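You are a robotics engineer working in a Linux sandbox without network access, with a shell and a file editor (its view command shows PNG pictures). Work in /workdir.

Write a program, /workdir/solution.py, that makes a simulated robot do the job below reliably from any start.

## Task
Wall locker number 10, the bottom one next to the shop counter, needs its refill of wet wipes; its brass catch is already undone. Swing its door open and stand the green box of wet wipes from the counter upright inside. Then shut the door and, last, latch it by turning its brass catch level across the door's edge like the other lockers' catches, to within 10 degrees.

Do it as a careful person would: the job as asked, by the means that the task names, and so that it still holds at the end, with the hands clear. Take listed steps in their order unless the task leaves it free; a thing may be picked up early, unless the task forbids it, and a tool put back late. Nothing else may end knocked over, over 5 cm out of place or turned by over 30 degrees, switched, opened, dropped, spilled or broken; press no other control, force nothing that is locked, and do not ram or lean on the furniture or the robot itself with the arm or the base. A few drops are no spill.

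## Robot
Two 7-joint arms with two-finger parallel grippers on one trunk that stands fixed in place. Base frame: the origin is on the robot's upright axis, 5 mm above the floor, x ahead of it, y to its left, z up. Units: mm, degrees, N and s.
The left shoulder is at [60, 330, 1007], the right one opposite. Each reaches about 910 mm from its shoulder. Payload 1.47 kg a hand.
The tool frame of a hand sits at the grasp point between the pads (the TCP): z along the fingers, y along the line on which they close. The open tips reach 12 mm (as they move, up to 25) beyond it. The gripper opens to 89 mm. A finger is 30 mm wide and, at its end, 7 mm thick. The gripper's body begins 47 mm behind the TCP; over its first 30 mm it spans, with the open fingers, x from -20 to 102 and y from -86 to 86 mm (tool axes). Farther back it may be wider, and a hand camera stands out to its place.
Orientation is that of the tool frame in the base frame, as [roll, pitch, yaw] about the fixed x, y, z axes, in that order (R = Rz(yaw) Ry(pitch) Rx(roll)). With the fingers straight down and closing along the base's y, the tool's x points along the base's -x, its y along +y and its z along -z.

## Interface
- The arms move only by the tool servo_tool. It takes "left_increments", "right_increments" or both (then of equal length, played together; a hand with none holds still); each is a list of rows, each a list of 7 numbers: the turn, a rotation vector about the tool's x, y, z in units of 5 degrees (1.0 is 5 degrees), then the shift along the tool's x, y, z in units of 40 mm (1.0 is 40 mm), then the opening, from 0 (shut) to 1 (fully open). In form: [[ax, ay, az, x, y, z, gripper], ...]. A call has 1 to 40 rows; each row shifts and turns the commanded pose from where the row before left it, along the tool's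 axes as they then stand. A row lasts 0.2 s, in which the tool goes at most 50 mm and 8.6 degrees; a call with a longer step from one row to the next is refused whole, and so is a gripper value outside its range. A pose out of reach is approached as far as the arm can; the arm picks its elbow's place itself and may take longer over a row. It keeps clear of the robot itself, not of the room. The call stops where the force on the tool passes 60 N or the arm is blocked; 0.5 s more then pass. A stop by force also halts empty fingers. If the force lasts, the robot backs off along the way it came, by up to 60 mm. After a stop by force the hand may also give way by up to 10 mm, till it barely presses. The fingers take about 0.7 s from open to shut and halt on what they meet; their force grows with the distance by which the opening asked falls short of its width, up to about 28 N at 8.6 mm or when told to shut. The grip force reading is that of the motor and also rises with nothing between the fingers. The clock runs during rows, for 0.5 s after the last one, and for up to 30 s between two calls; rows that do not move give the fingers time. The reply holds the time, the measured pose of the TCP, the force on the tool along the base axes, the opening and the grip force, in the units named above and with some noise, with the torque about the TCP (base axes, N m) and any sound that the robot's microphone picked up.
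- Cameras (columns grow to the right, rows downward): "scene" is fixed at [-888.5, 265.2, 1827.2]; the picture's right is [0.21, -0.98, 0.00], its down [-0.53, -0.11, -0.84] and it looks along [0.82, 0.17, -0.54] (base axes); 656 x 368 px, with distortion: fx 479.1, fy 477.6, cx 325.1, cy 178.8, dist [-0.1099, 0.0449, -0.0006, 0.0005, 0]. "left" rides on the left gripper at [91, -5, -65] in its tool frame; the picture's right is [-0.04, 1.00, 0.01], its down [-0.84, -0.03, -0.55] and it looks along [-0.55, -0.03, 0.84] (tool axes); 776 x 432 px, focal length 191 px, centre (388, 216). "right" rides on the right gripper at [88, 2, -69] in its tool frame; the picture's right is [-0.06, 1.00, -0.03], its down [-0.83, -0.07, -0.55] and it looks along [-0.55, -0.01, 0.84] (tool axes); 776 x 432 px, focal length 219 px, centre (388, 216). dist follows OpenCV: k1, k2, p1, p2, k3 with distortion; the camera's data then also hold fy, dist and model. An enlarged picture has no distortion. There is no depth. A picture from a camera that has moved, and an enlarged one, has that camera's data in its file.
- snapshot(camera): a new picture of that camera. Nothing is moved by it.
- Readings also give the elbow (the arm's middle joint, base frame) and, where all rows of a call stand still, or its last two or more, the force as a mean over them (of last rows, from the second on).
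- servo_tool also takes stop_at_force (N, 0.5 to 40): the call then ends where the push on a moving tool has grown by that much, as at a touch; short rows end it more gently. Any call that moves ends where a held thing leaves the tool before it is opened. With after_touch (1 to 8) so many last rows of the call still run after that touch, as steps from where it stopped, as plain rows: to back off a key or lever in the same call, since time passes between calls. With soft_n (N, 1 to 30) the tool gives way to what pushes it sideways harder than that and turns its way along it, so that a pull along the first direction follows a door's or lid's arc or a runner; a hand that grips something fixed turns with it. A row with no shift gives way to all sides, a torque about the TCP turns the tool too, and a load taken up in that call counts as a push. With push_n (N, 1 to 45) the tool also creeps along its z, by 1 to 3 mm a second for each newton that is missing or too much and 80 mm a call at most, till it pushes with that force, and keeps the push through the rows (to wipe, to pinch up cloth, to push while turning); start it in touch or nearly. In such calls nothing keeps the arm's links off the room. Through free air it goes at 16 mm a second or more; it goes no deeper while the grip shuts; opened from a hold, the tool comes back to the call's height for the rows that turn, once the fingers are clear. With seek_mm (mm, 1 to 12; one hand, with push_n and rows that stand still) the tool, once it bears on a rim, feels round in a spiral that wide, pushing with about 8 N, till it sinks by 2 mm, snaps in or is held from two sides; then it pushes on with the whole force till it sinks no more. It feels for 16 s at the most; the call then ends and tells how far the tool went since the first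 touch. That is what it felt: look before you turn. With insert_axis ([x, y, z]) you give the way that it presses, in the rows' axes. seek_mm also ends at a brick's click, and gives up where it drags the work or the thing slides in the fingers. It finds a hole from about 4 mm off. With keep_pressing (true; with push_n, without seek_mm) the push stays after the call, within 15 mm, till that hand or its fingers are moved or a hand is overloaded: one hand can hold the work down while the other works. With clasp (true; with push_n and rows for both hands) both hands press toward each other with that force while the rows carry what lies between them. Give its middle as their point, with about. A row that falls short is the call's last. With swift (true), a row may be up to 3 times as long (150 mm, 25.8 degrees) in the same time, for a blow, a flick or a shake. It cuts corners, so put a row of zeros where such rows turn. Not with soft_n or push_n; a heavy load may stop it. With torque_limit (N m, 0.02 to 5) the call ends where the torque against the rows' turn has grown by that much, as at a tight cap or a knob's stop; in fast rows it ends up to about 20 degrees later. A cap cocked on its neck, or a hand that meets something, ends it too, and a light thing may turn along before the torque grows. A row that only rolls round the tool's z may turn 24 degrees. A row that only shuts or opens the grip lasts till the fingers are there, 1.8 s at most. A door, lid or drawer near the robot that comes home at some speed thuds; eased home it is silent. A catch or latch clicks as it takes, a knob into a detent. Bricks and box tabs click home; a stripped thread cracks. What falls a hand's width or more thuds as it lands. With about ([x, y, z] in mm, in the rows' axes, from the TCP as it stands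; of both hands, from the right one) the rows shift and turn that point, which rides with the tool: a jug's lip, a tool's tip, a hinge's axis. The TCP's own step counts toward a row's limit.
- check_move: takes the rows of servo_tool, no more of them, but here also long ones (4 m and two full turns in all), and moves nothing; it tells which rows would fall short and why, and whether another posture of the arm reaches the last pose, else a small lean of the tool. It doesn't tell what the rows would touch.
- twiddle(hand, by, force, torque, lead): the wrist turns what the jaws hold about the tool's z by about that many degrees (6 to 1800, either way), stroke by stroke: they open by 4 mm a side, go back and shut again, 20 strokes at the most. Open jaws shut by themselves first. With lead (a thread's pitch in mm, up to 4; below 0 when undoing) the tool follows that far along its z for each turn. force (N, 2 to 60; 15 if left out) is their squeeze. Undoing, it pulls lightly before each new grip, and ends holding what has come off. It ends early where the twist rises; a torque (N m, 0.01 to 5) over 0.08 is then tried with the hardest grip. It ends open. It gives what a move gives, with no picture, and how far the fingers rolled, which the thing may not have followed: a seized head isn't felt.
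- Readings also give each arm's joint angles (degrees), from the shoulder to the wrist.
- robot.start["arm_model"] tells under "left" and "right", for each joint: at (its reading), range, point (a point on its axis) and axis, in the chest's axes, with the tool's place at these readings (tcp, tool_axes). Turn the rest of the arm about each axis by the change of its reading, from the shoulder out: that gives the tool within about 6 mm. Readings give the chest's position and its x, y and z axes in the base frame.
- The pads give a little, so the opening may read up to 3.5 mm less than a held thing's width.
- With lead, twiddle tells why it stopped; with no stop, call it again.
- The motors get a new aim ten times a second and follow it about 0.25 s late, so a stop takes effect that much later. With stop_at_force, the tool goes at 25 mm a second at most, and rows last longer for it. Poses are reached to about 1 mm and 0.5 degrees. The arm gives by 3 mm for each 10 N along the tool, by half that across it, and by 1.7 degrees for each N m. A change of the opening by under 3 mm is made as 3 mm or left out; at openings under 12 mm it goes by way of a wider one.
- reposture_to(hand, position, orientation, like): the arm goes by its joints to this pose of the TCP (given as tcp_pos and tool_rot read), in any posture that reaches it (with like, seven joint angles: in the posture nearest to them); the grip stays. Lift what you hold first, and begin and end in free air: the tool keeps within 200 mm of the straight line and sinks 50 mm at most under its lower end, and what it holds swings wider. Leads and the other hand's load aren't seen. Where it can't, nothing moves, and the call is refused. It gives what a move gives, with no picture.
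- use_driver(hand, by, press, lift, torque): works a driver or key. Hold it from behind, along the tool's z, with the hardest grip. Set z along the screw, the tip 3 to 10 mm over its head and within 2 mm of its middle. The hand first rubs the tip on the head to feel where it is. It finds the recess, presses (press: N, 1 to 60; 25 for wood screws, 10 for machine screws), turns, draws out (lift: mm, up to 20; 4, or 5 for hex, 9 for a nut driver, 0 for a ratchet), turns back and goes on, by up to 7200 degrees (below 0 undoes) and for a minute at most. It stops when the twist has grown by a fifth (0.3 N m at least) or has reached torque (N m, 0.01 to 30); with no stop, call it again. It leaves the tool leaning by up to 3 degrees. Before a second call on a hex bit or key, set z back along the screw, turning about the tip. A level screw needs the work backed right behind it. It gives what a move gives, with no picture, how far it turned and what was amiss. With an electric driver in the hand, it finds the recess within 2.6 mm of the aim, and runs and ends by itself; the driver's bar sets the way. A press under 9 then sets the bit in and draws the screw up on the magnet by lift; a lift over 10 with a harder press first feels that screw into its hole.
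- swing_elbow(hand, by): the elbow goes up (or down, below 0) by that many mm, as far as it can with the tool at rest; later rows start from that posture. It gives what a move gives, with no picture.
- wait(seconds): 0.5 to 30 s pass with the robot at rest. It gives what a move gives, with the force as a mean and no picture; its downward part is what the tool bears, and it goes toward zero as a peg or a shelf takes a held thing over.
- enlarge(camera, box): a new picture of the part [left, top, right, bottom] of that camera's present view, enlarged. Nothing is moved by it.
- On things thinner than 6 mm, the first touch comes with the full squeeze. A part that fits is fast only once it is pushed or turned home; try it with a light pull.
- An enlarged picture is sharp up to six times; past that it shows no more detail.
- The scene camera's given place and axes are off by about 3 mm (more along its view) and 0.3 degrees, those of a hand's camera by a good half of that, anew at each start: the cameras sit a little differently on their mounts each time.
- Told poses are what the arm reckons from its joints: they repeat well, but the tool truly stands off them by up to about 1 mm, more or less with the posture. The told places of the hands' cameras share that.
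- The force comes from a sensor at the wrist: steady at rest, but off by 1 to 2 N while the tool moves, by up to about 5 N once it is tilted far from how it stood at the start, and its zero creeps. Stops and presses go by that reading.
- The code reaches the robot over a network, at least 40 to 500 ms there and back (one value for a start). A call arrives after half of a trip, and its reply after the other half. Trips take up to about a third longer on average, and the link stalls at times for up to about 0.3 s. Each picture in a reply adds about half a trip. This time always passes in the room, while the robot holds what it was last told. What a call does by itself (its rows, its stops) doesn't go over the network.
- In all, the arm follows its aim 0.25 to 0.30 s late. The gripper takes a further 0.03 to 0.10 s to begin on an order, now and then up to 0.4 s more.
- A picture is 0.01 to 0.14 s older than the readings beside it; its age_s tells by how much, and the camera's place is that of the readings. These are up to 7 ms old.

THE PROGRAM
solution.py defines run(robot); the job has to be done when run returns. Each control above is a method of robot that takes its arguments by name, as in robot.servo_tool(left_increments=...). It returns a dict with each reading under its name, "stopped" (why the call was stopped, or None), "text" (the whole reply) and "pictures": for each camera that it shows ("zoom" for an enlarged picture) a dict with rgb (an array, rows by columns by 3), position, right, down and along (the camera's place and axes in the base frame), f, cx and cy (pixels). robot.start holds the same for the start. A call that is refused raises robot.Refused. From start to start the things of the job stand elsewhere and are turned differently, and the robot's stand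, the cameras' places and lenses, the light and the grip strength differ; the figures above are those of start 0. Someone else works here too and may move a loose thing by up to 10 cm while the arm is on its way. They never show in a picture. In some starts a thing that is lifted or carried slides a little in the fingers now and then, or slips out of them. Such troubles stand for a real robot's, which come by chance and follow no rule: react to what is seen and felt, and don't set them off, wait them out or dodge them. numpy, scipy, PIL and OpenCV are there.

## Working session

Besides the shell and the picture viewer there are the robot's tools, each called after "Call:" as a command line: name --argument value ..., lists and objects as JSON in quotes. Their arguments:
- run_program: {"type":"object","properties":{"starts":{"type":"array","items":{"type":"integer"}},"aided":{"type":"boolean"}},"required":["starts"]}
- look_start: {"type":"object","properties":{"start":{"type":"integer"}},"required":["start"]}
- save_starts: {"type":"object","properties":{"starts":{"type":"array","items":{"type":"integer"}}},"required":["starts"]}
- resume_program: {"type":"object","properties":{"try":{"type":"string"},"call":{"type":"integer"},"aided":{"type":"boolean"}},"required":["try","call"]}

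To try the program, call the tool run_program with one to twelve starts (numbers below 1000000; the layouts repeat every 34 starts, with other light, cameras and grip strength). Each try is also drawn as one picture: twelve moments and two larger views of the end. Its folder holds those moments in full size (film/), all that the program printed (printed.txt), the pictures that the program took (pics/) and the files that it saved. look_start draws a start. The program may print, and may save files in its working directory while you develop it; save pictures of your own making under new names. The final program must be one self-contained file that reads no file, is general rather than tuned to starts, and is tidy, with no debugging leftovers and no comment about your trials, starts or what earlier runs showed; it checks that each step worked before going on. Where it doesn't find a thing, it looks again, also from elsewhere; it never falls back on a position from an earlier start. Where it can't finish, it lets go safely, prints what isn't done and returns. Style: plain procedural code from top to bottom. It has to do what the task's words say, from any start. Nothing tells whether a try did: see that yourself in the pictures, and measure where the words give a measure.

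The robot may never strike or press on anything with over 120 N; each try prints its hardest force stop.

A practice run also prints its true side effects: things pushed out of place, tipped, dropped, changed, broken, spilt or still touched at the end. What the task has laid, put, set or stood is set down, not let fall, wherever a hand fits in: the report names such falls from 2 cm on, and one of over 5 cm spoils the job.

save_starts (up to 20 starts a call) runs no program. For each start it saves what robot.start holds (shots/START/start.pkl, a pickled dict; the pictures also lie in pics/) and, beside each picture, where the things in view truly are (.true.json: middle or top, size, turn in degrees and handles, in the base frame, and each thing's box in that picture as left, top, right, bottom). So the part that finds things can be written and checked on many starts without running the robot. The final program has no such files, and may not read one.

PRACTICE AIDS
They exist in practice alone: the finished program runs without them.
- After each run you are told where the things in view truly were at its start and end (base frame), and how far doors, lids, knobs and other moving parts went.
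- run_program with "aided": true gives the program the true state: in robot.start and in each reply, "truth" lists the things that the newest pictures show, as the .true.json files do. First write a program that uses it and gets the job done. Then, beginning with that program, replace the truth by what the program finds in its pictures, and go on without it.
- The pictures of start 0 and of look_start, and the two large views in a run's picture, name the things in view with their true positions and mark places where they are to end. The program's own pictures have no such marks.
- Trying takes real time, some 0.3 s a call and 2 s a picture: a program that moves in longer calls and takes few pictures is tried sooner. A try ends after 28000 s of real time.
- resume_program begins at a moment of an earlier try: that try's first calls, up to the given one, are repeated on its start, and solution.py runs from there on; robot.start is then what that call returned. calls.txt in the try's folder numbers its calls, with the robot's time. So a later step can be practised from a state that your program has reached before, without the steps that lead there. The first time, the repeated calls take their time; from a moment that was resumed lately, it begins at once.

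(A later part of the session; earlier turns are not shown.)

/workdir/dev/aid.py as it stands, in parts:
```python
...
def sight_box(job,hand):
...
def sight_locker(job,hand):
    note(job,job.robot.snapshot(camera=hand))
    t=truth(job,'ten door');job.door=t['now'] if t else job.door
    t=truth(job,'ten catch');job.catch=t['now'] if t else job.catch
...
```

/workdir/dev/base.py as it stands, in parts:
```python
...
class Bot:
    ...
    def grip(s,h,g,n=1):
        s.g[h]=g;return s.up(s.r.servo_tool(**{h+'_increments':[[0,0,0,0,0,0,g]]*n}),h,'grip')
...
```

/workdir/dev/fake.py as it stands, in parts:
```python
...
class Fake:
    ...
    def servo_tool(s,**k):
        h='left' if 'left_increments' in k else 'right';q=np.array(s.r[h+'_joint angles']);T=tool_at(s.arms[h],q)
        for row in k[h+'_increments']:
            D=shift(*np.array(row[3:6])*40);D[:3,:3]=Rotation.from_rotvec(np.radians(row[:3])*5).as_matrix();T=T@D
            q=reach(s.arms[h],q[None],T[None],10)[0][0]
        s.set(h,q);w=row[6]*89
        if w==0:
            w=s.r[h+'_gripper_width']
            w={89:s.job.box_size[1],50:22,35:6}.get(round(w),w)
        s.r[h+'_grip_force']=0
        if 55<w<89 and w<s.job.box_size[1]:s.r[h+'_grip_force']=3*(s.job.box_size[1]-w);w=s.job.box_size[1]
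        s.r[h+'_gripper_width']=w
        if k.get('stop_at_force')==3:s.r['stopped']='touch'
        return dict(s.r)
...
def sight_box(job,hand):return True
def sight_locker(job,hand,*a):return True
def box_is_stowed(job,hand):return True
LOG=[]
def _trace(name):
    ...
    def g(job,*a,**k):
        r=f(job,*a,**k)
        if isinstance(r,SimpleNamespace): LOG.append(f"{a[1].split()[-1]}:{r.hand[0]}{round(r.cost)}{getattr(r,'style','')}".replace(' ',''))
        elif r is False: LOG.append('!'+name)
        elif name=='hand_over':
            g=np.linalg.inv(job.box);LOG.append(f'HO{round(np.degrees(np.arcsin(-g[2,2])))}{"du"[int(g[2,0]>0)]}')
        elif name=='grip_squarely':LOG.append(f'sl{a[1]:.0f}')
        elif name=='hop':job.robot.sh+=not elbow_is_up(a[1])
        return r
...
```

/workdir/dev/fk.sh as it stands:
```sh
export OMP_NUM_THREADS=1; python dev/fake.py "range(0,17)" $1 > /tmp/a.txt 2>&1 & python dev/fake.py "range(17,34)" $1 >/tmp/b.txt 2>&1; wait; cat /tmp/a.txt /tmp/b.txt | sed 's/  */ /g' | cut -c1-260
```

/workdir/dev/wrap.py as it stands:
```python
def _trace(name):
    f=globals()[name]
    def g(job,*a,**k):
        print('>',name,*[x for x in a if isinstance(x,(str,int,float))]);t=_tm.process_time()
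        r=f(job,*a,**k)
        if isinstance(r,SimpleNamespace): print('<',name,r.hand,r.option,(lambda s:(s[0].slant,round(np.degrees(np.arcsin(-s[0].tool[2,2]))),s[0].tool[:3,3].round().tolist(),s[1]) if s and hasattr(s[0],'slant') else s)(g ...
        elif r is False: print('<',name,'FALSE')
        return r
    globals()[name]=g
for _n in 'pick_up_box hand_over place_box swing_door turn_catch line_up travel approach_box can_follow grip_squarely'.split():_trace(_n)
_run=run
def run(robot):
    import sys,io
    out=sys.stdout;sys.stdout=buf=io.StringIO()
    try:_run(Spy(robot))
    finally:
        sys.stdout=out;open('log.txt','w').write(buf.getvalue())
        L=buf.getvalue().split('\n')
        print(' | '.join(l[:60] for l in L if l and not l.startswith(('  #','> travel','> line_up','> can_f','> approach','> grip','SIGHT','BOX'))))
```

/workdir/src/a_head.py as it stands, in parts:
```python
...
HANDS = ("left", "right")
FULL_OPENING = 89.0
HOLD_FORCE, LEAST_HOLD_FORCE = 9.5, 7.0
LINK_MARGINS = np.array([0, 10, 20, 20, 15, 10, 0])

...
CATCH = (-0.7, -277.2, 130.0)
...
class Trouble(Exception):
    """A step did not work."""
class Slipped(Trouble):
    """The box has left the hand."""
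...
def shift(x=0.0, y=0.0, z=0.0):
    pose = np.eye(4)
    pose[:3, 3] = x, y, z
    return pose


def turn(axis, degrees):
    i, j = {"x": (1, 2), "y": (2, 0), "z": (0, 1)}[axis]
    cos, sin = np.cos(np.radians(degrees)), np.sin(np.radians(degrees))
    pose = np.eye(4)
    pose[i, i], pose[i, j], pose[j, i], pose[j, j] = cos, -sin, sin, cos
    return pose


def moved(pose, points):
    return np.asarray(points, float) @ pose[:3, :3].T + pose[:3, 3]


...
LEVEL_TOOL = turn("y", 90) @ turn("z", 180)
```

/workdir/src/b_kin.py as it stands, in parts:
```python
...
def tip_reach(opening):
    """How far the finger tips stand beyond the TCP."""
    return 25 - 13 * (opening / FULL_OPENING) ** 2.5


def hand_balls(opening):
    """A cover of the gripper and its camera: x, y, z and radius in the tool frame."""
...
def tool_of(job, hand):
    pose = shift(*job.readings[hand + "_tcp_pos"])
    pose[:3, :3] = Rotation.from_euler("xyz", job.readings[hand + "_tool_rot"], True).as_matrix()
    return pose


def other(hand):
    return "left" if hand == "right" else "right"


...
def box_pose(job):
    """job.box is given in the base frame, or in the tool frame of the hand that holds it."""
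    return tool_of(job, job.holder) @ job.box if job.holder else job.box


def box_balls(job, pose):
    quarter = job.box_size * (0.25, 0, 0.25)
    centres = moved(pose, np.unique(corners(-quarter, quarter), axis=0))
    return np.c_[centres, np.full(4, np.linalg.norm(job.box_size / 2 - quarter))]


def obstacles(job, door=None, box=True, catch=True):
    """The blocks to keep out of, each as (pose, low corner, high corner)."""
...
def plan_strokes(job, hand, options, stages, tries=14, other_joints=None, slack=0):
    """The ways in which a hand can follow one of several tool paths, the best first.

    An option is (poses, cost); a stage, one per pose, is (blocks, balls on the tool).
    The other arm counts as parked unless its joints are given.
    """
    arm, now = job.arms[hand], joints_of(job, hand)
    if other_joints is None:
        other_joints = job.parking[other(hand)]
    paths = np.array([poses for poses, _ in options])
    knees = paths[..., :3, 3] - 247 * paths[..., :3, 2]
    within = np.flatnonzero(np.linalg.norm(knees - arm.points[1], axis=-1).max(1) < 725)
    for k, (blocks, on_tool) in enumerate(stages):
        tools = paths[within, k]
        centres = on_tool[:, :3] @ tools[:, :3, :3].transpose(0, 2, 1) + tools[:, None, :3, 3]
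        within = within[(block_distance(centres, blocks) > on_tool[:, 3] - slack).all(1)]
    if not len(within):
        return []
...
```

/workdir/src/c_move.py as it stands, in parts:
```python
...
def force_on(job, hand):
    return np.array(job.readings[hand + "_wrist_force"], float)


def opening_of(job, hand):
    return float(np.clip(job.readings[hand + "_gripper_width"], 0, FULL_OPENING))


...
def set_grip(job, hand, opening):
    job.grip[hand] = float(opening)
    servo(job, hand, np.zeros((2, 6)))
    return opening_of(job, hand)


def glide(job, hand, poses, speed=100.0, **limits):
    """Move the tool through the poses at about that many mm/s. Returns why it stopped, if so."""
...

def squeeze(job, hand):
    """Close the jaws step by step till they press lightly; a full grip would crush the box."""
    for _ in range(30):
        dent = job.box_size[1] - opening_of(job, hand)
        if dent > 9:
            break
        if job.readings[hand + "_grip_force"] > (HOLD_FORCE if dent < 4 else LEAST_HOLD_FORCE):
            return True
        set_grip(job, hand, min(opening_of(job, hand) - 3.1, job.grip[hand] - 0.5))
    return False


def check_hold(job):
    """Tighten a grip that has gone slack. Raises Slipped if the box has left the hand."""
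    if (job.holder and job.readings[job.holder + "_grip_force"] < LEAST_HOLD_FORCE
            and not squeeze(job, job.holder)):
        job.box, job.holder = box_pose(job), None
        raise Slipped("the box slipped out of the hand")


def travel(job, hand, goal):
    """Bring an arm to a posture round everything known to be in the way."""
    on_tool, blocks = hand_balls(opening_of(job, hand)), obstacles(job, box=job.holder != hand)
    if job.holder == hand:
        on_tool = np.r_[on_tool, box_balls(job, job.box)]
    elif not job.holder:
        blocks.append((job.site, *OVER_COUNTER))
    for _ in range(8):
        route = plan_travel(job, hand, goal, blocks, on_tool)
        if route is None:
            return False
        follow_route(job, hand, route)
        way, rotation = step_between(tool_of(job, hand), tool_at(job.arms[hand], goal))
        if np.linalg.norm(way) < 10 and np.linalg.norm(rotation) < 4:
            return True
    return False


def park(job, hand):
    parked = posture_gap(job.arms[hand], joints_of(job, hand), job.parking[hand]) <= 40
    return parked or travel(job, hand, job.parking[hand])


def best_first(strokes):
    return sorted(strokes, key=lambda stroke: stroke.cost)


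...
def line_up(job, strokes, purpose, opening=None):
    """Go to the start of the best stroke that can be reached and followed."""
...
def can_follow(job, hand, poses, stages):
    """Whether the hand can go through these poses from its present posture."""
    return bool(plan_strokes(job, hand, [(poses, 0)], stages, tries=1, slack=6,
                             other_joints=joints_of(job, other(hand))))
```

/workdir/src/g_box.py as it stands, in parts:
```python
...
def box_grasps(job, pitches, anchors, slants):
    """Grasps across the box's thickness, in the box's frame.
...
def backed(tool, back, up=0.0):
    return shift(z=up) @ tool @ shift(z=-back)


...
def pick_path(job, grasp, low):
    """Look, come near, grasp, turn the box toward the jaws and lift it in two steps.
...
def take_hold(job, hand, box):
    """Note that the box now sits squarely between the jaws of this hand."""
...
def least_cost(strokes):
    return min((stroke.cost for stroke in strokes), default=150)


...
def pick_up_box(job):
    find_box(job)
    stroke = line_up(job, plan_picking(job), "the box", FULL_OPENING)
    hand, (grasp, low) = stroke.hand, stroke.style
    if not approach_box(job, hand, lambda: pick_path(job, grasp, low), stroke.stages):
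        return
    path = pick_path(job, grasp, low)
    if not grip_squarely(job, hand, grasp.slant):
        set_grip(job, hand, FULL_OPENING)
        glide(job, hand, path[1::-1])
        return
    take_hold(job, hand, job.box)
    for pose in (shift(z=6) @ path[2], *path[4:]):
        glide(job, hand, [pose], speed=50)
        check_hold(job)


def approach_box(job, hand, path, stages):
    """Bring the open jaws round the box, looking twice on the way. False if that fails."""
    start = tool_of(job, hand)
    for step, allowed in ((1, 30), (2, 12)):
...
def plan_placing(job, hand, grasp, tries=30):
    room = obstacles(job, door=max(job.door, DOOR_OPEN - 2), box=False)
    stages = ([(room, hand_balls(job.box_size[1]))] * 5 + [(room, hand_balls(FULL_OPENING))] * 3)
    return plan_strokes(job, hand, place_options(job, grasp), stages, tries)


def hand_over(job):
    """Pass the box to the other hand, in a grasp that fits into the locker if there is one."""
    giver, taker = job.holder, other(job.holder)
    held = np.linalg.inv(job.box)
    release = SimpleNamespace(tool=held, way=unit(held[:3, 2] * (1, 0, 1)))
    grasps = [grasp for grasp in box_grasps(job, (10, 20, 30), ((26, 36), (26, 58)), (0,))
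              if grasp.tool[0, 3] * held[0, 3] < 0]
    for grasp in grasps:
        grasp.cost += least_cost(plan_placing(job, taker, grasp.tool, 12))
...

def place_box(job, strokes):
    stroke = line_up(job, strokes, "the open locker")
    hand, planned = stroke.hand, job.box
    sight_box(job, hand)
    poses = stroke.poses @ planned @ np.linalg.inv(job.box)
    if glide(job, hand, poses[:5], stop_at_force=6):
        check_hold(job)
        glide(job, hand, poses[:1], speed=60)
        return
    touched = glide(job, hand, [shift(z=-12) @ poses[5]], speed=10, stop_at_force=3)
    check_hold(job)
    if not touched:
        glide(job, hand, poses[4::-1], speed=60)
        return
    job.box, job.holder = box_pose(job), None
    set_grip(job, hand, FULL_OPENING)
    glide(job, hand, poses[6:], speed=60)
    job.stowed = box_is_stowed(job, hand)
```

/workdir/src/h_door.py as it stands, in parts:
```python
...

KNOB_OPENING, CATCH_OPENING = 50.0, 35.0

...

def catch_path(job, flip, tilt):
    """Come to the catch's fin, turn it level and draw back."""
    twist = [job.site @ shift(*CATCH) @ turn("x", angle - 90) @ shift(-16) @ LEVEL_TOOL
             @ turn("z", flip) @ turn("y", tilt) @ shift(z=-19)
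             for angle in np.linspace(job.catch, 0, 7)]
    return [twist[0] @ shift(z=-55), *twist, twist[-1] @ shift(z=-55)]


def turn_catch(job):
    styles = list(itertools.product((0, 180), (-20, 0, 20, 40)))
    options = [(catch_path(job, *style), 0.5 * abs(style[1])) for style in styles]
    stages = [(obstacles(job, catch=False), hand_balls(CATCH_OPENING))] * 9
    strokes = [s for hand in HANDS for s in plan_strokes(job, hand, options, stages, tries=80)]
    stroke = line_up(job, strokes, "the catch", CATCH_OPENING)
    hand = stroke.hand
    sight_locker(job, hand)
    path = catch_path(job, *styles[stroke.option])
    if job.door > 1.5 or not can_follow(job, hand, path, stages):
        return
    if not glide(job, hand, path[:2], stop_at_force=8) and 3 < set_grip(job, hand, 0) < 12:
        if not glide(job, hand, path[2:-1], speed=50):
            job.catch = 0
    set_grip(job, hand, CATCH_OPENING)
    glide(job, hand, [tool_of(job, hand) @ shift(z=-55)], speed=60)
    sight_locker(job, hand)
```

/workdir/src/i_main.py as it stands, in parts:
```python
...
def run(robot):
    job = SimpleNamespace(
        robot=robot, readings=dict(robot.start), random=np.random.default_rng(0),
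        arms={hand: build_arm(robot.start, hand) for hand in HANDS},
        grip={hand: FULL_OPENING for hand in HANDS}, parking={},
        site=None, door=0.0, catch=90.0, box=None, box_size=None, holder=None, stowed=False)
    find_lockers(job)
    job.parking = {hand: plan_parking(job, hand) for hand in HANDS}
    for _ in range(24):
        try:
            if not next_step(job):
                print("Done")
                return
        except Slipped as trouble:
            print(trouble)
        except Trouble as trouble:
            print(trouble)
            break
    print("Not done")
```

```bash
cd /workdir && python - <<'EOF'
p='src/c_move.py';s=open(p).read()
a=s.index('def squeeze');b=s.index('def travel')
s=s[:a]+'''def squeeze(job, hand):
    """Close the jaws on the box step by step, since a full grip could crush it.

    They stop at job.hold_force, or sooner if the box begins to give. False if they find nothing.
    """
    firm = None
    for _ in range(40):
        opening, force = opening_of(job, hand), job.readings[hand + "_grip_force"]
        if opening < job.box_size[1] - 9:
            break
        if firm is None and force > SLACK_GRIP and opening < job.box_size[1] + 1.5:
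            firm = opening
        if firm and opening < firm - 2 and force > SLACK_GRIP:
            job.bearable = 0.85 * force
        if force > min(job.hold_force, job.bearable):
            return True
        step = np.clip((job.hold_force - force) / 5, 0.5, 1.5)
        set_grip(job, hand, min(opening - 3.1, job.grip[hand] - step))
    return False


def check_hold(job):
    """Tighten a grip that has gone slack. Raises Slipped if the box has left the hand."""
    if (job.holder and job.readings[job.holder + "_grip_force"]
            < 0.7 * min(job.hold_force, job.bearable) and not squeeze(job, job.holder)):
        job.box, job.holder = box_pose(job), None
        raise Slipped("the box slipped out of the hand")


'''+s[b:]
open(p,'w').write(s)
p='src/a_head.py';s=open(p).read()
s=s.replace("HOLD_FORCE, LEAST_HOLD_FORCE = 9.5, 7.0\n","SLACK_GRIP, LIGHT_GRIP, FIRM_GRIP = 7.0, 9.5, 21.0  # in N\n")
open(p,'w').write(s)
p='src/g_box.py';s=open(p).read()
s=s.replace('''    path = pick_path(job, grasp, low)
    if not grip_squarely''','''    path, unloaded = pick_path(job, grasp, low), force_on(job, hand)
    if not grip_squarely''')
s=s.replace('''        glide(job, hand, [pose], speed=50)
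        check_hold(job)
''','''        glide(job, hand, [pose], speed=50)
        weight = unloaded[2] - force_on(job, hand)[2]
        if job.hold_force < min(3.5 * weight, FIRM_GRIP):
            job.hold_force = min(4 * weight, FIRM_GRIP)
            squeeze(job, hand)
        check_hold(job)
''')
a=s.index('def hand_over');b=s.index('def place_box')
s=s[:a]+'''def straight_in(tool):
    return [backed(tool, back) for back in (110, 50, 0)]


def plan_handover(job):
    """Strokes of the free hand that take the box, each with the holder's stroke as its offer."""
    giver, taker, held = job.holder, other(job.holder), np.linalg.inv(job.box)
    grasps = [grasp for grasp in box_grasps(job, (10, 20, 30), ((26, 36), (26, 58)), (0,))
              if np.linalg.norm((grasp.tool - held)[:3, 3]) > 40]
    for grasp in grasps:
        grasp.cost += least_cost(plan_placing(job, taker, grasp.tool, 12))
    spots = [shift(x, y, z) @ turn("z", angle) for x in (280, 370) for y in (-120, 0, 120)
             for z in (1080, 1220) for angle in range(0, 360, 30)]
    leftward = 1 if taker == "right" else -1
    spots = [spot for spot in spots
             if any((spot @ (grasp.tool - held))[1, 2] * leftward > 0.1 for grasp in grasps)]
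    room, on_tool = obstacles(job, box=False), hand_balls(FULL_OPENING)
    stages = [(room, on_tool)] * 3
    offers, takes = {}, []
    for offer in plan_strokes(job, giver, [(straight_in(spot @ held)[::-1], 0) for spot in spots],
                              [(room, np.r_[on_tool, box_balls(job, job.box)])] + stages[1:]):
        offers.setdefault(offer.option, offer)
    for offer in list(offers.values())[:30]:
        options = [(straight_in(spots[offer.option] @ grasp.tool), grasp.cost + offer.cost)
                   for grasp in grasps]
        for take in plan_strokes(job, taker, options, stages, other_joints=offer.track[0])[:1]:
            take.offer, take.grasp = offer, grasps[take.option]
            takes.append(take)
    return takes


def hand_over(job):
    """Pass the box to the other hand, in a grasp that fits into the locker if there is one."""
    giver, taker = job.holder, other(job.holder)
    sight_box(job, giver)
    set_grip(job, taker, FULL_OPENING)
    for take in best_first(plan_handover(job))[:6]:
        if (park(job, taker) and travel(job, giver, take.offer.track[0])
                and travel(job, taker, take.track[0])):
            break
    else:
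        raise Trouble("found no way to pass the box to the other hand")
    if not approach_box(job, taker, lambda: straight_in(box_pose(job) @ take.grasp.tool),
                        take.stages):
        return
    if squeeze(job, taker):
        take_hold(job, taker, box_pose(job))
    idle = other(job.holder)
    set_grip(job, idle, FULL_OPENING)
    check_hold(job)
    glide(job, idle, [backed(tool_of(job, idle), 110)], speed=80)
    check_hold(job)


'''+s[b:]
open(p,'w').write(s)
p='src/b_kin.py';s=open(p).read()
s=s.replace("paths = np.array([poses for poses, _ in options])","paths = np.array([poses for poses, _ in options]).reshape(-1, len(stages), 4, 4)")
open(p,'w').write(s)
p='src/h_door.py';s=open(p).read()
a=s.index('def catch_path')
s=s[:a]+'''def catch_path(job, flip, tilt):
    """Come to the catch, turn it level and draw back.

    The jaws take its fin. A stiff catch they take by the bar, which gives more leverage.
    """
    grasp = LEVEL_TOOL @ turn("z", flip) @ turn("y", tilt)
    if job.stiff_catch:
        tips = moved(grasp, [(x, 0, tip_reach(0)) for x in (-15, 15)])
        foremost = tips[np.argmax(tips[:, 0])] - (0, 0, 32) if tilt else tips.mean(0) - (0, 0, 22)
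        grasp = shift(-1) @ shift(*-foremost) @ grasp
    else:
        grasp = shift(-16) @ grasp @ shift(z=-19)
    twist = [job.site @ shift(*CATCH) @ turn("x", angle - 90) @ grasp
             for angle in np.linspace(job.catch, -1, 7)]
    return [twist[0] @ shift(z=-55), *twist, twist[-1] @ shift(z=-55)]


def reach_catch(job, hand, path):
    """Bring the open jaws round the catch. Returns the rest of the path, or None if that fails."""
    if not job.stiff_catch:
        return None if glide(job, hand, path[:2], stop_at_force=8) else path[2:-1]
    inward = job.site[:3, 0]
    if (glide(job, hand, [path[0], shift(*-5 * inward) @ path[1]], stop_at_force=8)
            or not glide(job, hand, [shift(*6 * inward) @ path[1]], speed=4, stop_at_force=3)):
        return None
    depth = (tool_of(job, hand) - path[1])[:3, 3] @ inward - 1
    glide(job, hand, [shift(*depth * inward) @ path[1]], speed=10)
    return [shift(*depth * inward) @ pose for pose in path[2:-1]]


def turn_catch(job):
    styles = list(itertools.product((0, 180), (-20, -10, 0, 10, 20, 40)))
    options = [(catch_path(job, flip, tilt), abs(tilt) * (2 if job.stiff_catch else 0.5))
               for flip, tilt in styles]
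    stages = [(obstacles(job, catch=False), hand_balls(CATCH_OPENING))] * 9
    strokes = [s for hand in HANDS for s in plan_strokes(job, hand, options, stages, tries=80)]
    stroke = line_up(job, strokes, "the catch", CATCH_OPENING)
    hand = stroke.hand
    sight_locker(job, hand)
    path = catch_path(job, *styles[stroke.option])
    if job.door > 1.5 or not can_follow(job, hand, path, stages):
        return
    twist = reach_catch(job, hand, path)
    if twist:
        thickness = set_grip(job, hand, 0)
        for pose in twist if 3 < thickness < 18 else ():
            if glide(job, hand, [pose], speed=50) or opening_of(job, hand) > thickness + 3.5:
                job.stiff_catch = True
                break
    set_grip(job, hand, CATCH_OPENING)
    glide(job, hand, [tool_of(job, hand) @ shift(z=-55)], speed=60)
    sight_locker(job, hand)


'''
s=s.replace("50.0, 35.0","50.0, 30.0")
open(p,'w').write(s)
p='src/i_main.py';s=open(p).read()
s=s.replace("holder=None, stowed=False)","holder=None, stowed=False,\n        hold_force=LIGHT_GRIP, bearable=np.inf, stiff_catch=False)")
open(p,'w').write(s)
p='dev/fake.py';s=open(p).read()
s=s.replace("35:6}","30:6}").replace("def sight_locker(job,hand,*a):return True","""def sight_locker(job,hand,*a):
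    if getattr(job.robot,'turned',0):job.catch=0
    return True""").replace("        s.r[h+'_grip_force']=0\n","        s.r[h+'_grip_force']=0\n        if w==6:s.turned=1\n")
open(p,'w').write(s)
EOF
bash dev/fk.sh | grep -E 'sl-?[1-9]|!|Not|Trace|Error|\+[1-9]'; cat src/*.py dev/spy.py dev/aid.py dev/wrap.py > solution.py
```

```text
[0.,0.,0.,1.]]),slant=0,cost=np.float64(0.05839158755057383)),False) sl0 HO30u knob:l47(180,50,50) HO30d locker:l40 knob:l48(180,50,50) catch:l66 Done hops 49+9 4s
 !travel HO20d knob:l37(120,50,50) locker:r22 knob:l29(300,-25,-25) catch:l21 Done hops 53+0 4s
[0.,0.,0.,1.]]),slant=0,cost=0.0),False) sl0 HO10u knob:r63(90,25,-25) HO30d locker:r17 knob:r65(270,25,-25) !can_follow catch:r59 Done hops 69+7 4s
[0.,0.,0.,1.]]),slant=14,cost=np.float64(22.27193547835967)),False) sl14 HO10u knob:r61(270,-25,50) HO20d locker:r12 knob:r60(270,50,-25) catch:r30 Done hops 48+0 5s
[0.,0.,0.,1.]]),slant=-14,cost=np.float64(21.430618513441914)),True) sl-14 knob:l47(270,-25,25) locker:r14 knob:l46(270,25,-25) catch:l24 Done hops 44+0 2s
[0.,0.,0.,1.]]),slant=0,cost=np.float64(0.05839158755057383)),False) sl0 HO10u knob:r55(180,50,50) HO20d locker:r19 knob:r52(180,50,50) !travel catch:r59 Done hops 44+14 4s
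[0.,0.,0.,1.]]),slant=14,cost=np.float64(28.87518583273254)),False) sl14 HO20d knob:l45(270,-25,25) locker:r8 knob:l46(270,25,-25) catch:l24 Done hops 48+0 4s
[0.,0.,0.,1.]]),slant=0,cost=np.float64(0.15636257986203717)),False) sl0 HO20d knob:l37(180,25,25) locker:r9 knob:l37(270,0,-25) catch:l22 Done hops 61+3 4s
```

```bash
cd /workdir && python - <<'EOF'
p='src/c_move.py';s=open(p).read()
s=s.replace("        if firm and opening < firm - 2 and force > SLACK_GRIP:\n","        if force > SLACK_GRIP and (opening < firm - 2 or job.grip[hand] < opening - 9):\n").replace("firm = None\n","firm = 0\n").replace("if firm is None and","if not firm and")
open(p,'w').write(s)
p='dev/fake.py';s=open(p).read()
s=s.replace("{getattr(r,'style','')}","")
open(p,'w').write(s)
EOF
cat src/*.py dev/spy.py dev/aid.py dev/wrap.py > solution.py
```

```text
(no output)
```

Call:
run_program --starts '[9,12,6,0,10]' --aided true

```text
start 9: the program ran to its end; ended at 184 s after 112 calls; force stops 0; side effects: none; picture: runs/018_start9/film.png
truly, at the start (base frame, mm): locker ten door middle [679.0, -248.0, 1138.0], turned to 0.0 degrees (shut 0.0, open 88.0); wet wipes box middle [859.0, 55.0, 931.0], turned 68.0 degrees; locker ten catch middle [565.0, -338.0, 1167.0], turned to 90.0 degrees (shut 0.0, open 90.0); locker eight door middle [470.0, -449.0, 1378.0], turned to 0.0 degrees (shut 0.0, open 88.0); locker eleven door middle [470.0, -449.0, 1138.0], turned to 0.0 degrees (shut 0.0, open 88.0); locker eleven catch middle [362.0, -532.0, 1158.0], turned to -0.0 degrees (shut 0.0, open 90.0); locker seven catch middle [571.0, -332.0, 1398.0], turned to -0.0 degrees (shut 0.0, open 90.0); locker eight catch middle [362.0, -532.0, 1398.0], turned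 to -0.0 degrees (shut 0.0, open 90.0); locker seven door middle [679.0, -248.0, 1378.0], turned to 0.0 degrees (shut 0.0, open 88.0); locker nine door middle [260.0, -650.0, 1378.0], turned to 0.0 degrees (shut 0.0, open 88.0); locker twelve door middle [260.0, -650.0, 1138.0], turned to 0.0 degrees (shut 0.0, open 88.0); locker five door middle [470.0, -449.0, 1618.0], turned to 0.0 degrees (shut 0.0, open 88.0)
truly, at the end (base frame, mm): locker ten door middle [679.0, -248.0, 1138.0], turned to 0.0 degrees (shut 0.0, open 88.0); locker ten catch middle [571.0, -332.0, 1158.0], turned to -0.0 degrees (shut 0.0, open 90.0); locker nine door middle [260.0, -650.0, 1378.0], turned to 0.0 degrees (shut 0.0, open 88.0); locker eleven door middle [470.0, -449.0, 1138.0], turned to 0.0 degrees (shut 0.0, open 88.0); locker eight catch middle [362.0, -532.0, 1398.0], turned to -0.0 degrees (shut 0.0, open 90.0); locker nine catch middle [153.0, -733.0, 1398.0], turned to -0.0 degrees (shut 0.0, open 90.0); locker twelve door middle [260.0, -650.0, 1138.0], turned to 0.0 degrees (shut 0.0, open 88.0); locker seven catch middle [571.0, -332.0, 1398.0], turned to -0.0 degrees (shut 0.0, open 90.0); locker eleven catch middle [362.0, -532.0, 1158.0], turned to -0.0 degrees (shut 0.0, open 90.0); locker twelve catch middle [153.0, -733.0, 1158.0], turned to -0.0 degrees (shut 0.0, open 90.0); locker eight door middle [470.0, -449.0, 1378.0], turned to 0.0 degrees (shut 0.0, open 88.0); locker seven door middle [679.0, -248.0, 1378.0], turned to 0.0 degrees (shut 0.0, open 88.0); locker six door middle [260.0, -650.0, 1618.0], turned to 0.0 degrees (shut 0.0, open 88.0); strawberry cologne bottle middle [-76.0, -752.0, 1277.0], turned 140.0 degrees; talc cologne bottle middle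 [-30.0, -802.0, 1277.0], turned 149.0 degrees; strawberry cologne bottle middle [-125.0, -702.0, 1277.0], turned 147.0 degrees
truly, parts that move: locker ten door turns from 0 (shut) to 88 (open) degrees: 0 at the start, 0 to 85.4 on the way, 0 at the end; locker ten catch turns from 0 (shut) to 90 (open) degrees: 90 at the start, -0 to 90 on the way, -0 at the end; locker eight door turns from 0 (shut) to 88 (open) degrees: 0 at the start, 0 to 0 on the way, 0 at the end; locker eleven door turns from 0 (shut) to 88 (open) degrees: 0 at the start, 0 to 0 on the way, 0 at the end; locker eleven catch turns from 0 (shut) to 90 (open) degrees: -0 at the start, -0 to -0 on the way, -0 at the end; locker seven catch turns from 0 (shut) to 90 (open) degrees: -0 at the start, -0 to -0 on the way, -0 at the end; locker eight catch turns from 0 (shut) to 90 (open) degrees: -0 at the start, -0 to -0 on the way, -0 at the end; locker seven door turns from 0 (shut) to 88 (open) degrees: 0 at the start, 0 to 0 on the way, 0 at the end
> pick_up_box | < line_up right 153 (-14, 0, [-30.0, -1.0, 2.0], True) 76 | > swing_door 84.0 | < line_up left 146 (270, -25, 25) 47 | > place_box | < line_up right 8  13 | STOWED [  90.9 -135.8   59. ] | > swing_door 0 | < line_up left 152 (270, 25, -25) 47 | > turn_catch | < line_up left 2  24 | Done

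start 12: the program ran to its end; ended at 305 s after 169 calls; force stops 0; side effects: none; picture: runs/018_start12/film.png
truly, at the start (base frame, mm): locker ten door middle [695.0, -237.0, 1155.0], turned to 0.0 degrees (shut 0.0, open 88.0); wet wipes box middle [848.0, 74.0, 947.0], turned 108.0 degrees; locker ten catch middle [583.0, -329.0, 1184.0], turned to 90.0 degrees (shut 0.0, open 90.0); locker eight door middle [489.0, -441.0, 1395.0], turned to 0.0 degrees (shut 0.0, open 88.0); locker eleven door middle [489.0, -441.0, 1155.0], turned to 0.0 degrees (shut 0.0, open 88.0); locker eleven catch middle [384.0, -527.0, 1175.0], turned to -0.0 degrees (shut 0.0, open 90.0); locker eight catch middle [384.0, -527.0, 1415.0], turned to -0.0 degrees (shut 0.0, open 90.0); locker seven catch middle [589.0, -322.0, 1415.0], turned to -0.0 degrees (shut 0.0, open 90.0); locker nine door middle [284.0, -646.0, 1395.0], turned to 0.0 degrees (shut 0.0, open 88.0); locker twelve door middle [284.0, -646.0, 1155.0], turned to 0.0 degrees (shut 0.0, open 88.0); locker seven door middle [695.0, -237.0, 1395.0], turned to 0.0 degrees (shut 0.0, open 88.0)
truly, at the end (base frame, mm): locker ten door middle [695.0, -237.0, 1155.0], turned to 0.0 degrees (shut 0.0, open 88.0); locker ten catch middle [589.0, -322.0, 1175.0], turned to -0.0 degrees (shut 0.0, open 90.0); locker nine door middle [284.0, -646.0, 1395.0], turned to 0.0 degrees (shut 0.0, open 88.0); locker eleven door middle [489.0, -441.0, 1155.0], turned to 0.0 degrees (shut 0.0, open 88.0); locker eight catch middle [384.0, -527.0, 1415.0], turned to -0.0 degrees (shut 0.0, open 90.0); locker twelve door middle [284.0, -646.0, 1155.0], turned to 0.0 degrees (shut 0.0, open 88.0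); locker twelve catch middle [178.0, -731.0, 1175.0], turned to -0.0 degrees (shut 0.0, open 90.0); locker seven catch middle [589.0, -322.0, 1415.0], turned to -0.0 degrees (shut 0.0, open 90.0); locker eleven catch middle [384.0, -527.0, 1175.0], turned to -0.0 degrees (shut 0.0, open 90.0); locker seven door middle [695.0, -237.0, 1395.0], turned to 0.0 degrees (shut 0.0, open 88.0); locker eight door middle [489.0, -441.0, 1395.0], turned to 0.0 degrees (shut 0.0, open 88.0); strawberry cologne bottle middle [-51.0, -754.0, 1294.0], turned 141.0 degrees; talc cologne bottle middle [-3.0, -804.0, 1294.0], turned 151.0 degrees; strawberry cologne bottle middle [-100.0, -706.0, 1294.0], turned 148.0 degrees; locker six door middle [284.0, -646.0, 1635.0], turned to 0.0 degrees (shut 0.0, open 88.0); talc cologne bottle middle [42.0, -852.0, 1294.0], turned 126.0 degrees
truly, parts that move: locker ten door turns from 0 (shut) to 88 (open) degrees: 0 at the start, 0 to 85.3 on the way, 0 at the end; locker ten catch turns from 0 (shut) to 90 (open) degrees: 90 at the start, -0 to 90 on the way, -0 at the end; locker eight door turns from 0 (shut) to 88 (open) degrees: 0 at the start, 0 to 0 on the way, 0 at the end; locker eleven door turns from 0 (shut) to 88 (open) degrees: 0 at the start, 0 to 0 on the way, 0 at the end; locker eleven catch turns from 0 (shut) to 90 (open) degrees: -0 at the start, -0 to -0 on the way, -0 at the end; locker eight catch turns from 0 (shut) to 90 (open) degrees: -0 at the start, -0 to -0 on the way, -0 at the end; locker seven catch turns from 0 (shut) to 90 (open) degrees: -0 at the start, -0 to -0 on the way, -0 at the end; locker nine door turns from 0 (shut) to 88 (open) degrees: 0 at the start, 0 to 0 on the way, 0 at the end
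> pick_up_box | < line_up left 610 (14, 30, [33.0, 0.0, 38.0], False) 51 | > hand_over | TILTED 3 | > swing_door 84.0 | < line_up left 146 (270, -25, 25) 46 | > place_box | < line_up right 8  7 | STOWED [  90.  -136.4   58. ] | > swing_door 0 | < line_up left 152 (270, 25, -25) 47 | > turn_catch | < line_up left 2  24 | Done

start 6: the program ran to its end; ended at 298 s after 177 calls; force stops 0; side effects: none; picture: runs/018_start6/film.png
truly, at the start (base frame, mm): locker ten door middle [289.0, -649.0, 1146.0], turned to 0.0 degrees (shut 0.0, open 88.0); wet wipes box middle [634.0, -640.0, 938.0], turned -173.0 degrees; locker ten catch middle [146.0, -630.0, 1175.0], turned to 90.0 degrees (shut 0.0, open 90.0); locker seven door middle [289.0, -649.0, 1386.0], turned to 0.0 degrees (shut 0.0, open 88.0); locker seven catch middle [155.0, -630.0, 1406.0], turned to -0.0 degrees (shut 0.0, open 90.0); locker eight door middle [0.0, -639.0, 1386.0], turned to 0.0 degrees (shut 0.0, open 88.0); locker eleven door middle [0.0, -639.0, 1146.0], turned to 0.0 degrees (shut 0.0, open 88.0); locker four door middle [289.0, -649.0, 1626.0], turned to 0.0 degrees (shut 0.0, open 88.0)
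truly, at the end (base frame, mm): locker ten door middle [289.0, -649.0, 1146.0], turned to 0.0 degrees (shut 0.0, open 88.0); wet wipes box middle [297.0, -742.0, 1094.0], turned 103.0 degrees; locker ten catch middle [155.0, -630.0, 1166.0], turned to 1.8 degrees (shut 0.0, open 90.0); locker eleven door middle [0.0, -639.0, 1146.0], turned to 0.0 degrees (shut 0.0, open 88.0); locker seven catch middle [155.0, -630.0, 1406.0], turned to -0.0 degrees (shut 0.0, open 90.0); locker seven door middle [289.0, -649.0, 1386.0], turned to 0.0 degrees (shut 0.0, open 88.0); locker eight door middle [0.0, -639.0, 1386.0], turned to 0.0 degrees (shut 0.0, open 88.0); treat tub middle [652.0, 2.0, 910.0], turned -102.0 degrees; treat tub middle [696.0, 110.0, 910.0], turned -92.0 degrees
truly, parts that move: locker ten door turns from 0 (shut) to 88 (open) degrees: 0 at the start, 0 to 84.4 on the way, 0 at the end; locker ten catch turns from 0 (shut) to 90 (open) degrees: 90 at the start, 1.8 to 90 on the way, 1.8 at the end; locker seven door turns from 0 (shut) to 88 (open) degrees: 0 at the start, 0 to 0 on the way, 0 at the end; locker seven catch turns from 0 (shut) to 90 (open) degrees: -0 at the start, -0 to -0 on the way, -0 at the end; locker eight door turns from 0 (shut) to 88 (open) degrees: 0 at the start, 0 to 0 on the way, 0 at the end; locker eleven door turns from 0 (shut) to 88 (open) degrees: 0 at the start, 0 to 0 on the way, 0 at the end; locker four door turns from 0 (shut) to 88 (open) degrees: 0 at the start, 0 to 0 on the way, 0 at the end; tub sealer lever turns from 0 (shut) to 65 (open) degrees: -0 at the start, -0 to -0 on the way, -0 at the end
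> pick_up_box | < line_up right 246 (0, 82, [-0.0, 0.0, 29.0], False) 21 | > hand_over | > swing_door 84.0 | < line_up right 56 (90, 25, -25) 63 | > hand_over | > place_box | < line_up right 12  23 | STOWED [  98.1 -121.8   58. ] | > swing_door 0 | < line_up right 152 (270, 25, -25) 67 | > turn_catch | < line_up right 10  59 | Done

start 0: the program ran to its end; ended at 266 s after 184 calls; force stops 0; side effects: wet wipes box tipped; wet wipes box on the floor; wet wipes box was dropped, not set down; picture: runs/018_start0/film.png
truly, at the start (base frame, mm): locker ten door middle [294.0, 670.0, 1141.0], turned to 0.0 degrees (shut 0.0, open 88.0); wet wipes box middle [-23.0, 852.0, 937.0], turned 70.0 degrees; locker ten catch middle [377.0, 551.0, 1170.0], turned to 90.0 degrees (shut 0.0, open 90.0); locker seven door middle [294.0, 670.0, 1381.0], turned to 0.0 degrees (shut 0.0, open 88.0); locker eight door middle [483.0, 449.0, 1381.0], turned to 0.0 degrees (shut 0.0, open 88.0); locker four door middle [294.0, 670.0, 1621.0], turned to 0.0 degrees (shut 0.0, open 88.0); locker eleven door middle [483.0, 449.0, 1141.0], turned to 0.0 degrees (shut 0.0, open 88.0); coconut cologne bottle middle [599.0, -247.0, 1280.0], turned -137.0 degrees; coconut cologne bottle middle [549.0, -292.0, 1280.0], turned -123.0 degrees; locker eleven catch middle [560.0, 338.0, 1161.0], turned to -0.0 degrees (shut 0.0, open 90.0); strawberry cologne bottle middle [651.0, -202.0, 1280.0], turned -125.0 degrees; locker eight catch middle [560.0, 338.0, 1401.0], turned to -0.0 degrees (shut 0.0, open 90.0); coconut cologne bottle middle [499.0, -337.0, 1280.0], turned -128.0 degrees; locker nine door middle [672.0, 229.0, 1381.0], turned to 0.0 degrees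 (shut 0.0, open 88.0); locker twelve door middle [672.0, 229.0, 1141.0], turned to 0.0 degrees (shut 0.0, open 88.0); strawberry cologne bottle middle [703.0, -158.0, 1280.0], turned -126.0 degrees
truly, at the end (base frame, mm): locker ten door middle [116.0, 667.0, 1141.0], turned to 84.0 degrees (shut 0.0, open 88.0); wet wipes box middle [461.0, 145.0, 31.0], turned -76.0 degrees; locker ten catch middle [377.0, 551.0, 1170.0], turned to 90.0 degrees (shut 0.0, open 90.0); locker eleven catch middle [560.0, 338.0, 1161.0], turned to -0.0 degrees (shut 0.0, open 90.0); locker eleven door middle [483.0, 449.0, 1141.0], turned to 0.0 degrees (shut 0.0, open 88.0); locker eight catch middle [560.0, 338.0, 1401.0], turned to -0.0 degrees (shut 0.0, open 90.0); locker eight door middle [483.0, 449.0, 1381.0], turned to 0.0 degrees (shut 0.0, open 88.0); locker twelve door middle [672.0, 229.0, 1141.0], turned to 0.0 degrees (shut 0.0, open 88.0); locker nine door middle [672.0, 229.0, 1381.0], turned to 0.0 degrees (shut 0.0, open 88.0)
truly, parts that move: locker ten door turns from 0 (shut) to 88 (open) degrees: 0 at the start, 0 to 84 on the way, 84 at the end; locker ten catch turns from 0 (shut) to 90 (open) degrees: 90 at the start, 90 to 90 on the way, 90 at the end; locker seven door turns from 0 (shut) to 88 (open) degrees: 0 at the start, 0 to 0 on the way, 0 at the end; locker eight door turns from 0 (shut) to 88 (open) degrees: 0 at the start, 0 to 0 on the way, 0 at the end; locker four door turns from 0 (shut) to 88 (open) degrees: 0 at the start, 0 to 0 on the way, 0 at the end; locker eleven door turns from 0 (shut) to 88 (open) degrees: 0 at the start, 0 to 0 on the way, 0 at the end; locker eleven catch turns from 0 (shut) to 90 (open) degrees: -0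 at the start, -0 to -0 on the way, -0 at the end; locker eight catch turns from 0 (shut) to 90 (open) degrees: -0 at the start, -0 to -0 on the way, -0 at the end
> pick_up_box | < line_up left 220 (0, 82, [-37.0, 0.0, 38.0], False) 7 | > hand_over | > swing_door 84.0 | < can_follow FALSE | < travel FALSE | < line_up left 95 (150, 50, 50) 50 | > hand_over | TILTED 78 | TILTED 156 | < approach_box FALSE | > hand_over | TILTED 48 | < approach_box FALSE | > hand_over | TILTED 95 | < approach_box FALSE | > hand_over | TILTED 169 | < approach_box FALSE | > hand_over | TILTED 22 | the box slipped out of the hand | > pick_up_box | fallen | Not done

start 10: the program ran to its end; ended at 303 s after 175 calls; force stops 0; side effects: none; picture: runs/018_start10/film.png
truly, at the start (base frame, mm): locker ten door middle [246.0, -700.0, 1149.0], turned to 0.0 degrees (shut 0.0, open 88.0); wet wipes box middle [589.0, -553.0, 939.0], turned -96.0 degrees; locker ten catch middle [103.0, -676.0, 1178.0], turned to 90.0 degrees (shut 0.0, open 90.0); locker seven catch middle [112.0, -677.0, 1409.0], turned to -0.0 degrees (shut 0.0, open 90.0); locker seven door middle [246.0, -700.0, 1389.0], turned to 0.0 degrees (shut 0.0, open 88.0)
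truly, at the end (base frame, mm): locker ten door middle [246.0, -700.0, 1149.0], turned to -0.0 degrees (shut 0.0, open 88.0); wet wipes box middle [252.0, -790.0, 1095.0], turned -78.0 degrees; locker ten top [238.0, -821.0, 1039.0], turned 176.0 degrees; locker ten catch middle [112.0, -677.0, 1169.0], turned to 3.5 degrees (shut 0.0, open 90.0); locker eleven door middle [-43.0, -680.0, 1149.0], turned to 0.0 degrees (shut 0.0, open 88.0); locker seven catch middle [112.0, -677.0, 1409.0], turned to -0.0 degrees (shut 0.0, open 90.0); locker seven door middle [246.0, -700.0, 1389.0], turned to 0.0 degrees (shut 0.0, open 88.0); locker eight door middle [-43.0, -680.0, 1389.0], turned to 0.0 degrees (shut 0.0, open 88.0); locker eleven catch middle [-177.0, -657.0, 1169.0], turned to -0.0 degrees (shut 0.0, open 90.0); locker eight catch middle [-177.0, -657.0, 1409.0], turned to -0.0 degrees (shut 0.0, open 90.0)
truly, parts that move: locker ten door turns from 0 (shut) to 88 (open) degrees: 0 at the start, 0 to 84 on the way, -0 at the end; locker ten catch turns from 0 (shut) to 90 (open) degrees: 90 at the start, 3.5 to 90 on the way, 3.5 at the end; locker seven catch turns from 0 (shut) to 90 (open) degrees: -0 at the start, -0 to -0 on the way, -0 at the end; locker seven door turns from 0 (shut) to 88 (open) degrees: 0 at the start, 0 to 0 on the way, 0 at the end; card reader cancel key slides from 0 (shut) to 2 (open) mm: -0 at the start, -0 to -0 on the way, -0 at the end; card reader enter key slides from 0 (shut) to 2 (open) mm: -0 at the start, -0 to -0 on the way, -0 at the end; card reader five key slides from 0 (shut) to 2 (open) mm: -0 at the start, -0 to -0 on the way, -0 at the end; till one key slides from 0 (shut) to 2 (open) mm: -0 at the start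, -0 to -0 on the way, -0 at the end
> pick_up_box | < line_up right 220 (0, 82, [-31.0, 0.0, 32.0], False) 10 | > hand_over | > swing_door 84.0 | < line_up right 111 (180, 50, 50) 55 | > hand_over | > place_box | < line_up right 12  19 | STOWED [  95.2 -121.1   56. ] | > swing_door 0 | < line_up right 111 (180, 50, 50) 52 | > turn_catch | < travel FALSE | < line_up right 0  59 | > turn_catch | < can_follow FALSE | < can_follow FALSE | < can_follow FALSE | < line_up right 8  75 | Done
```

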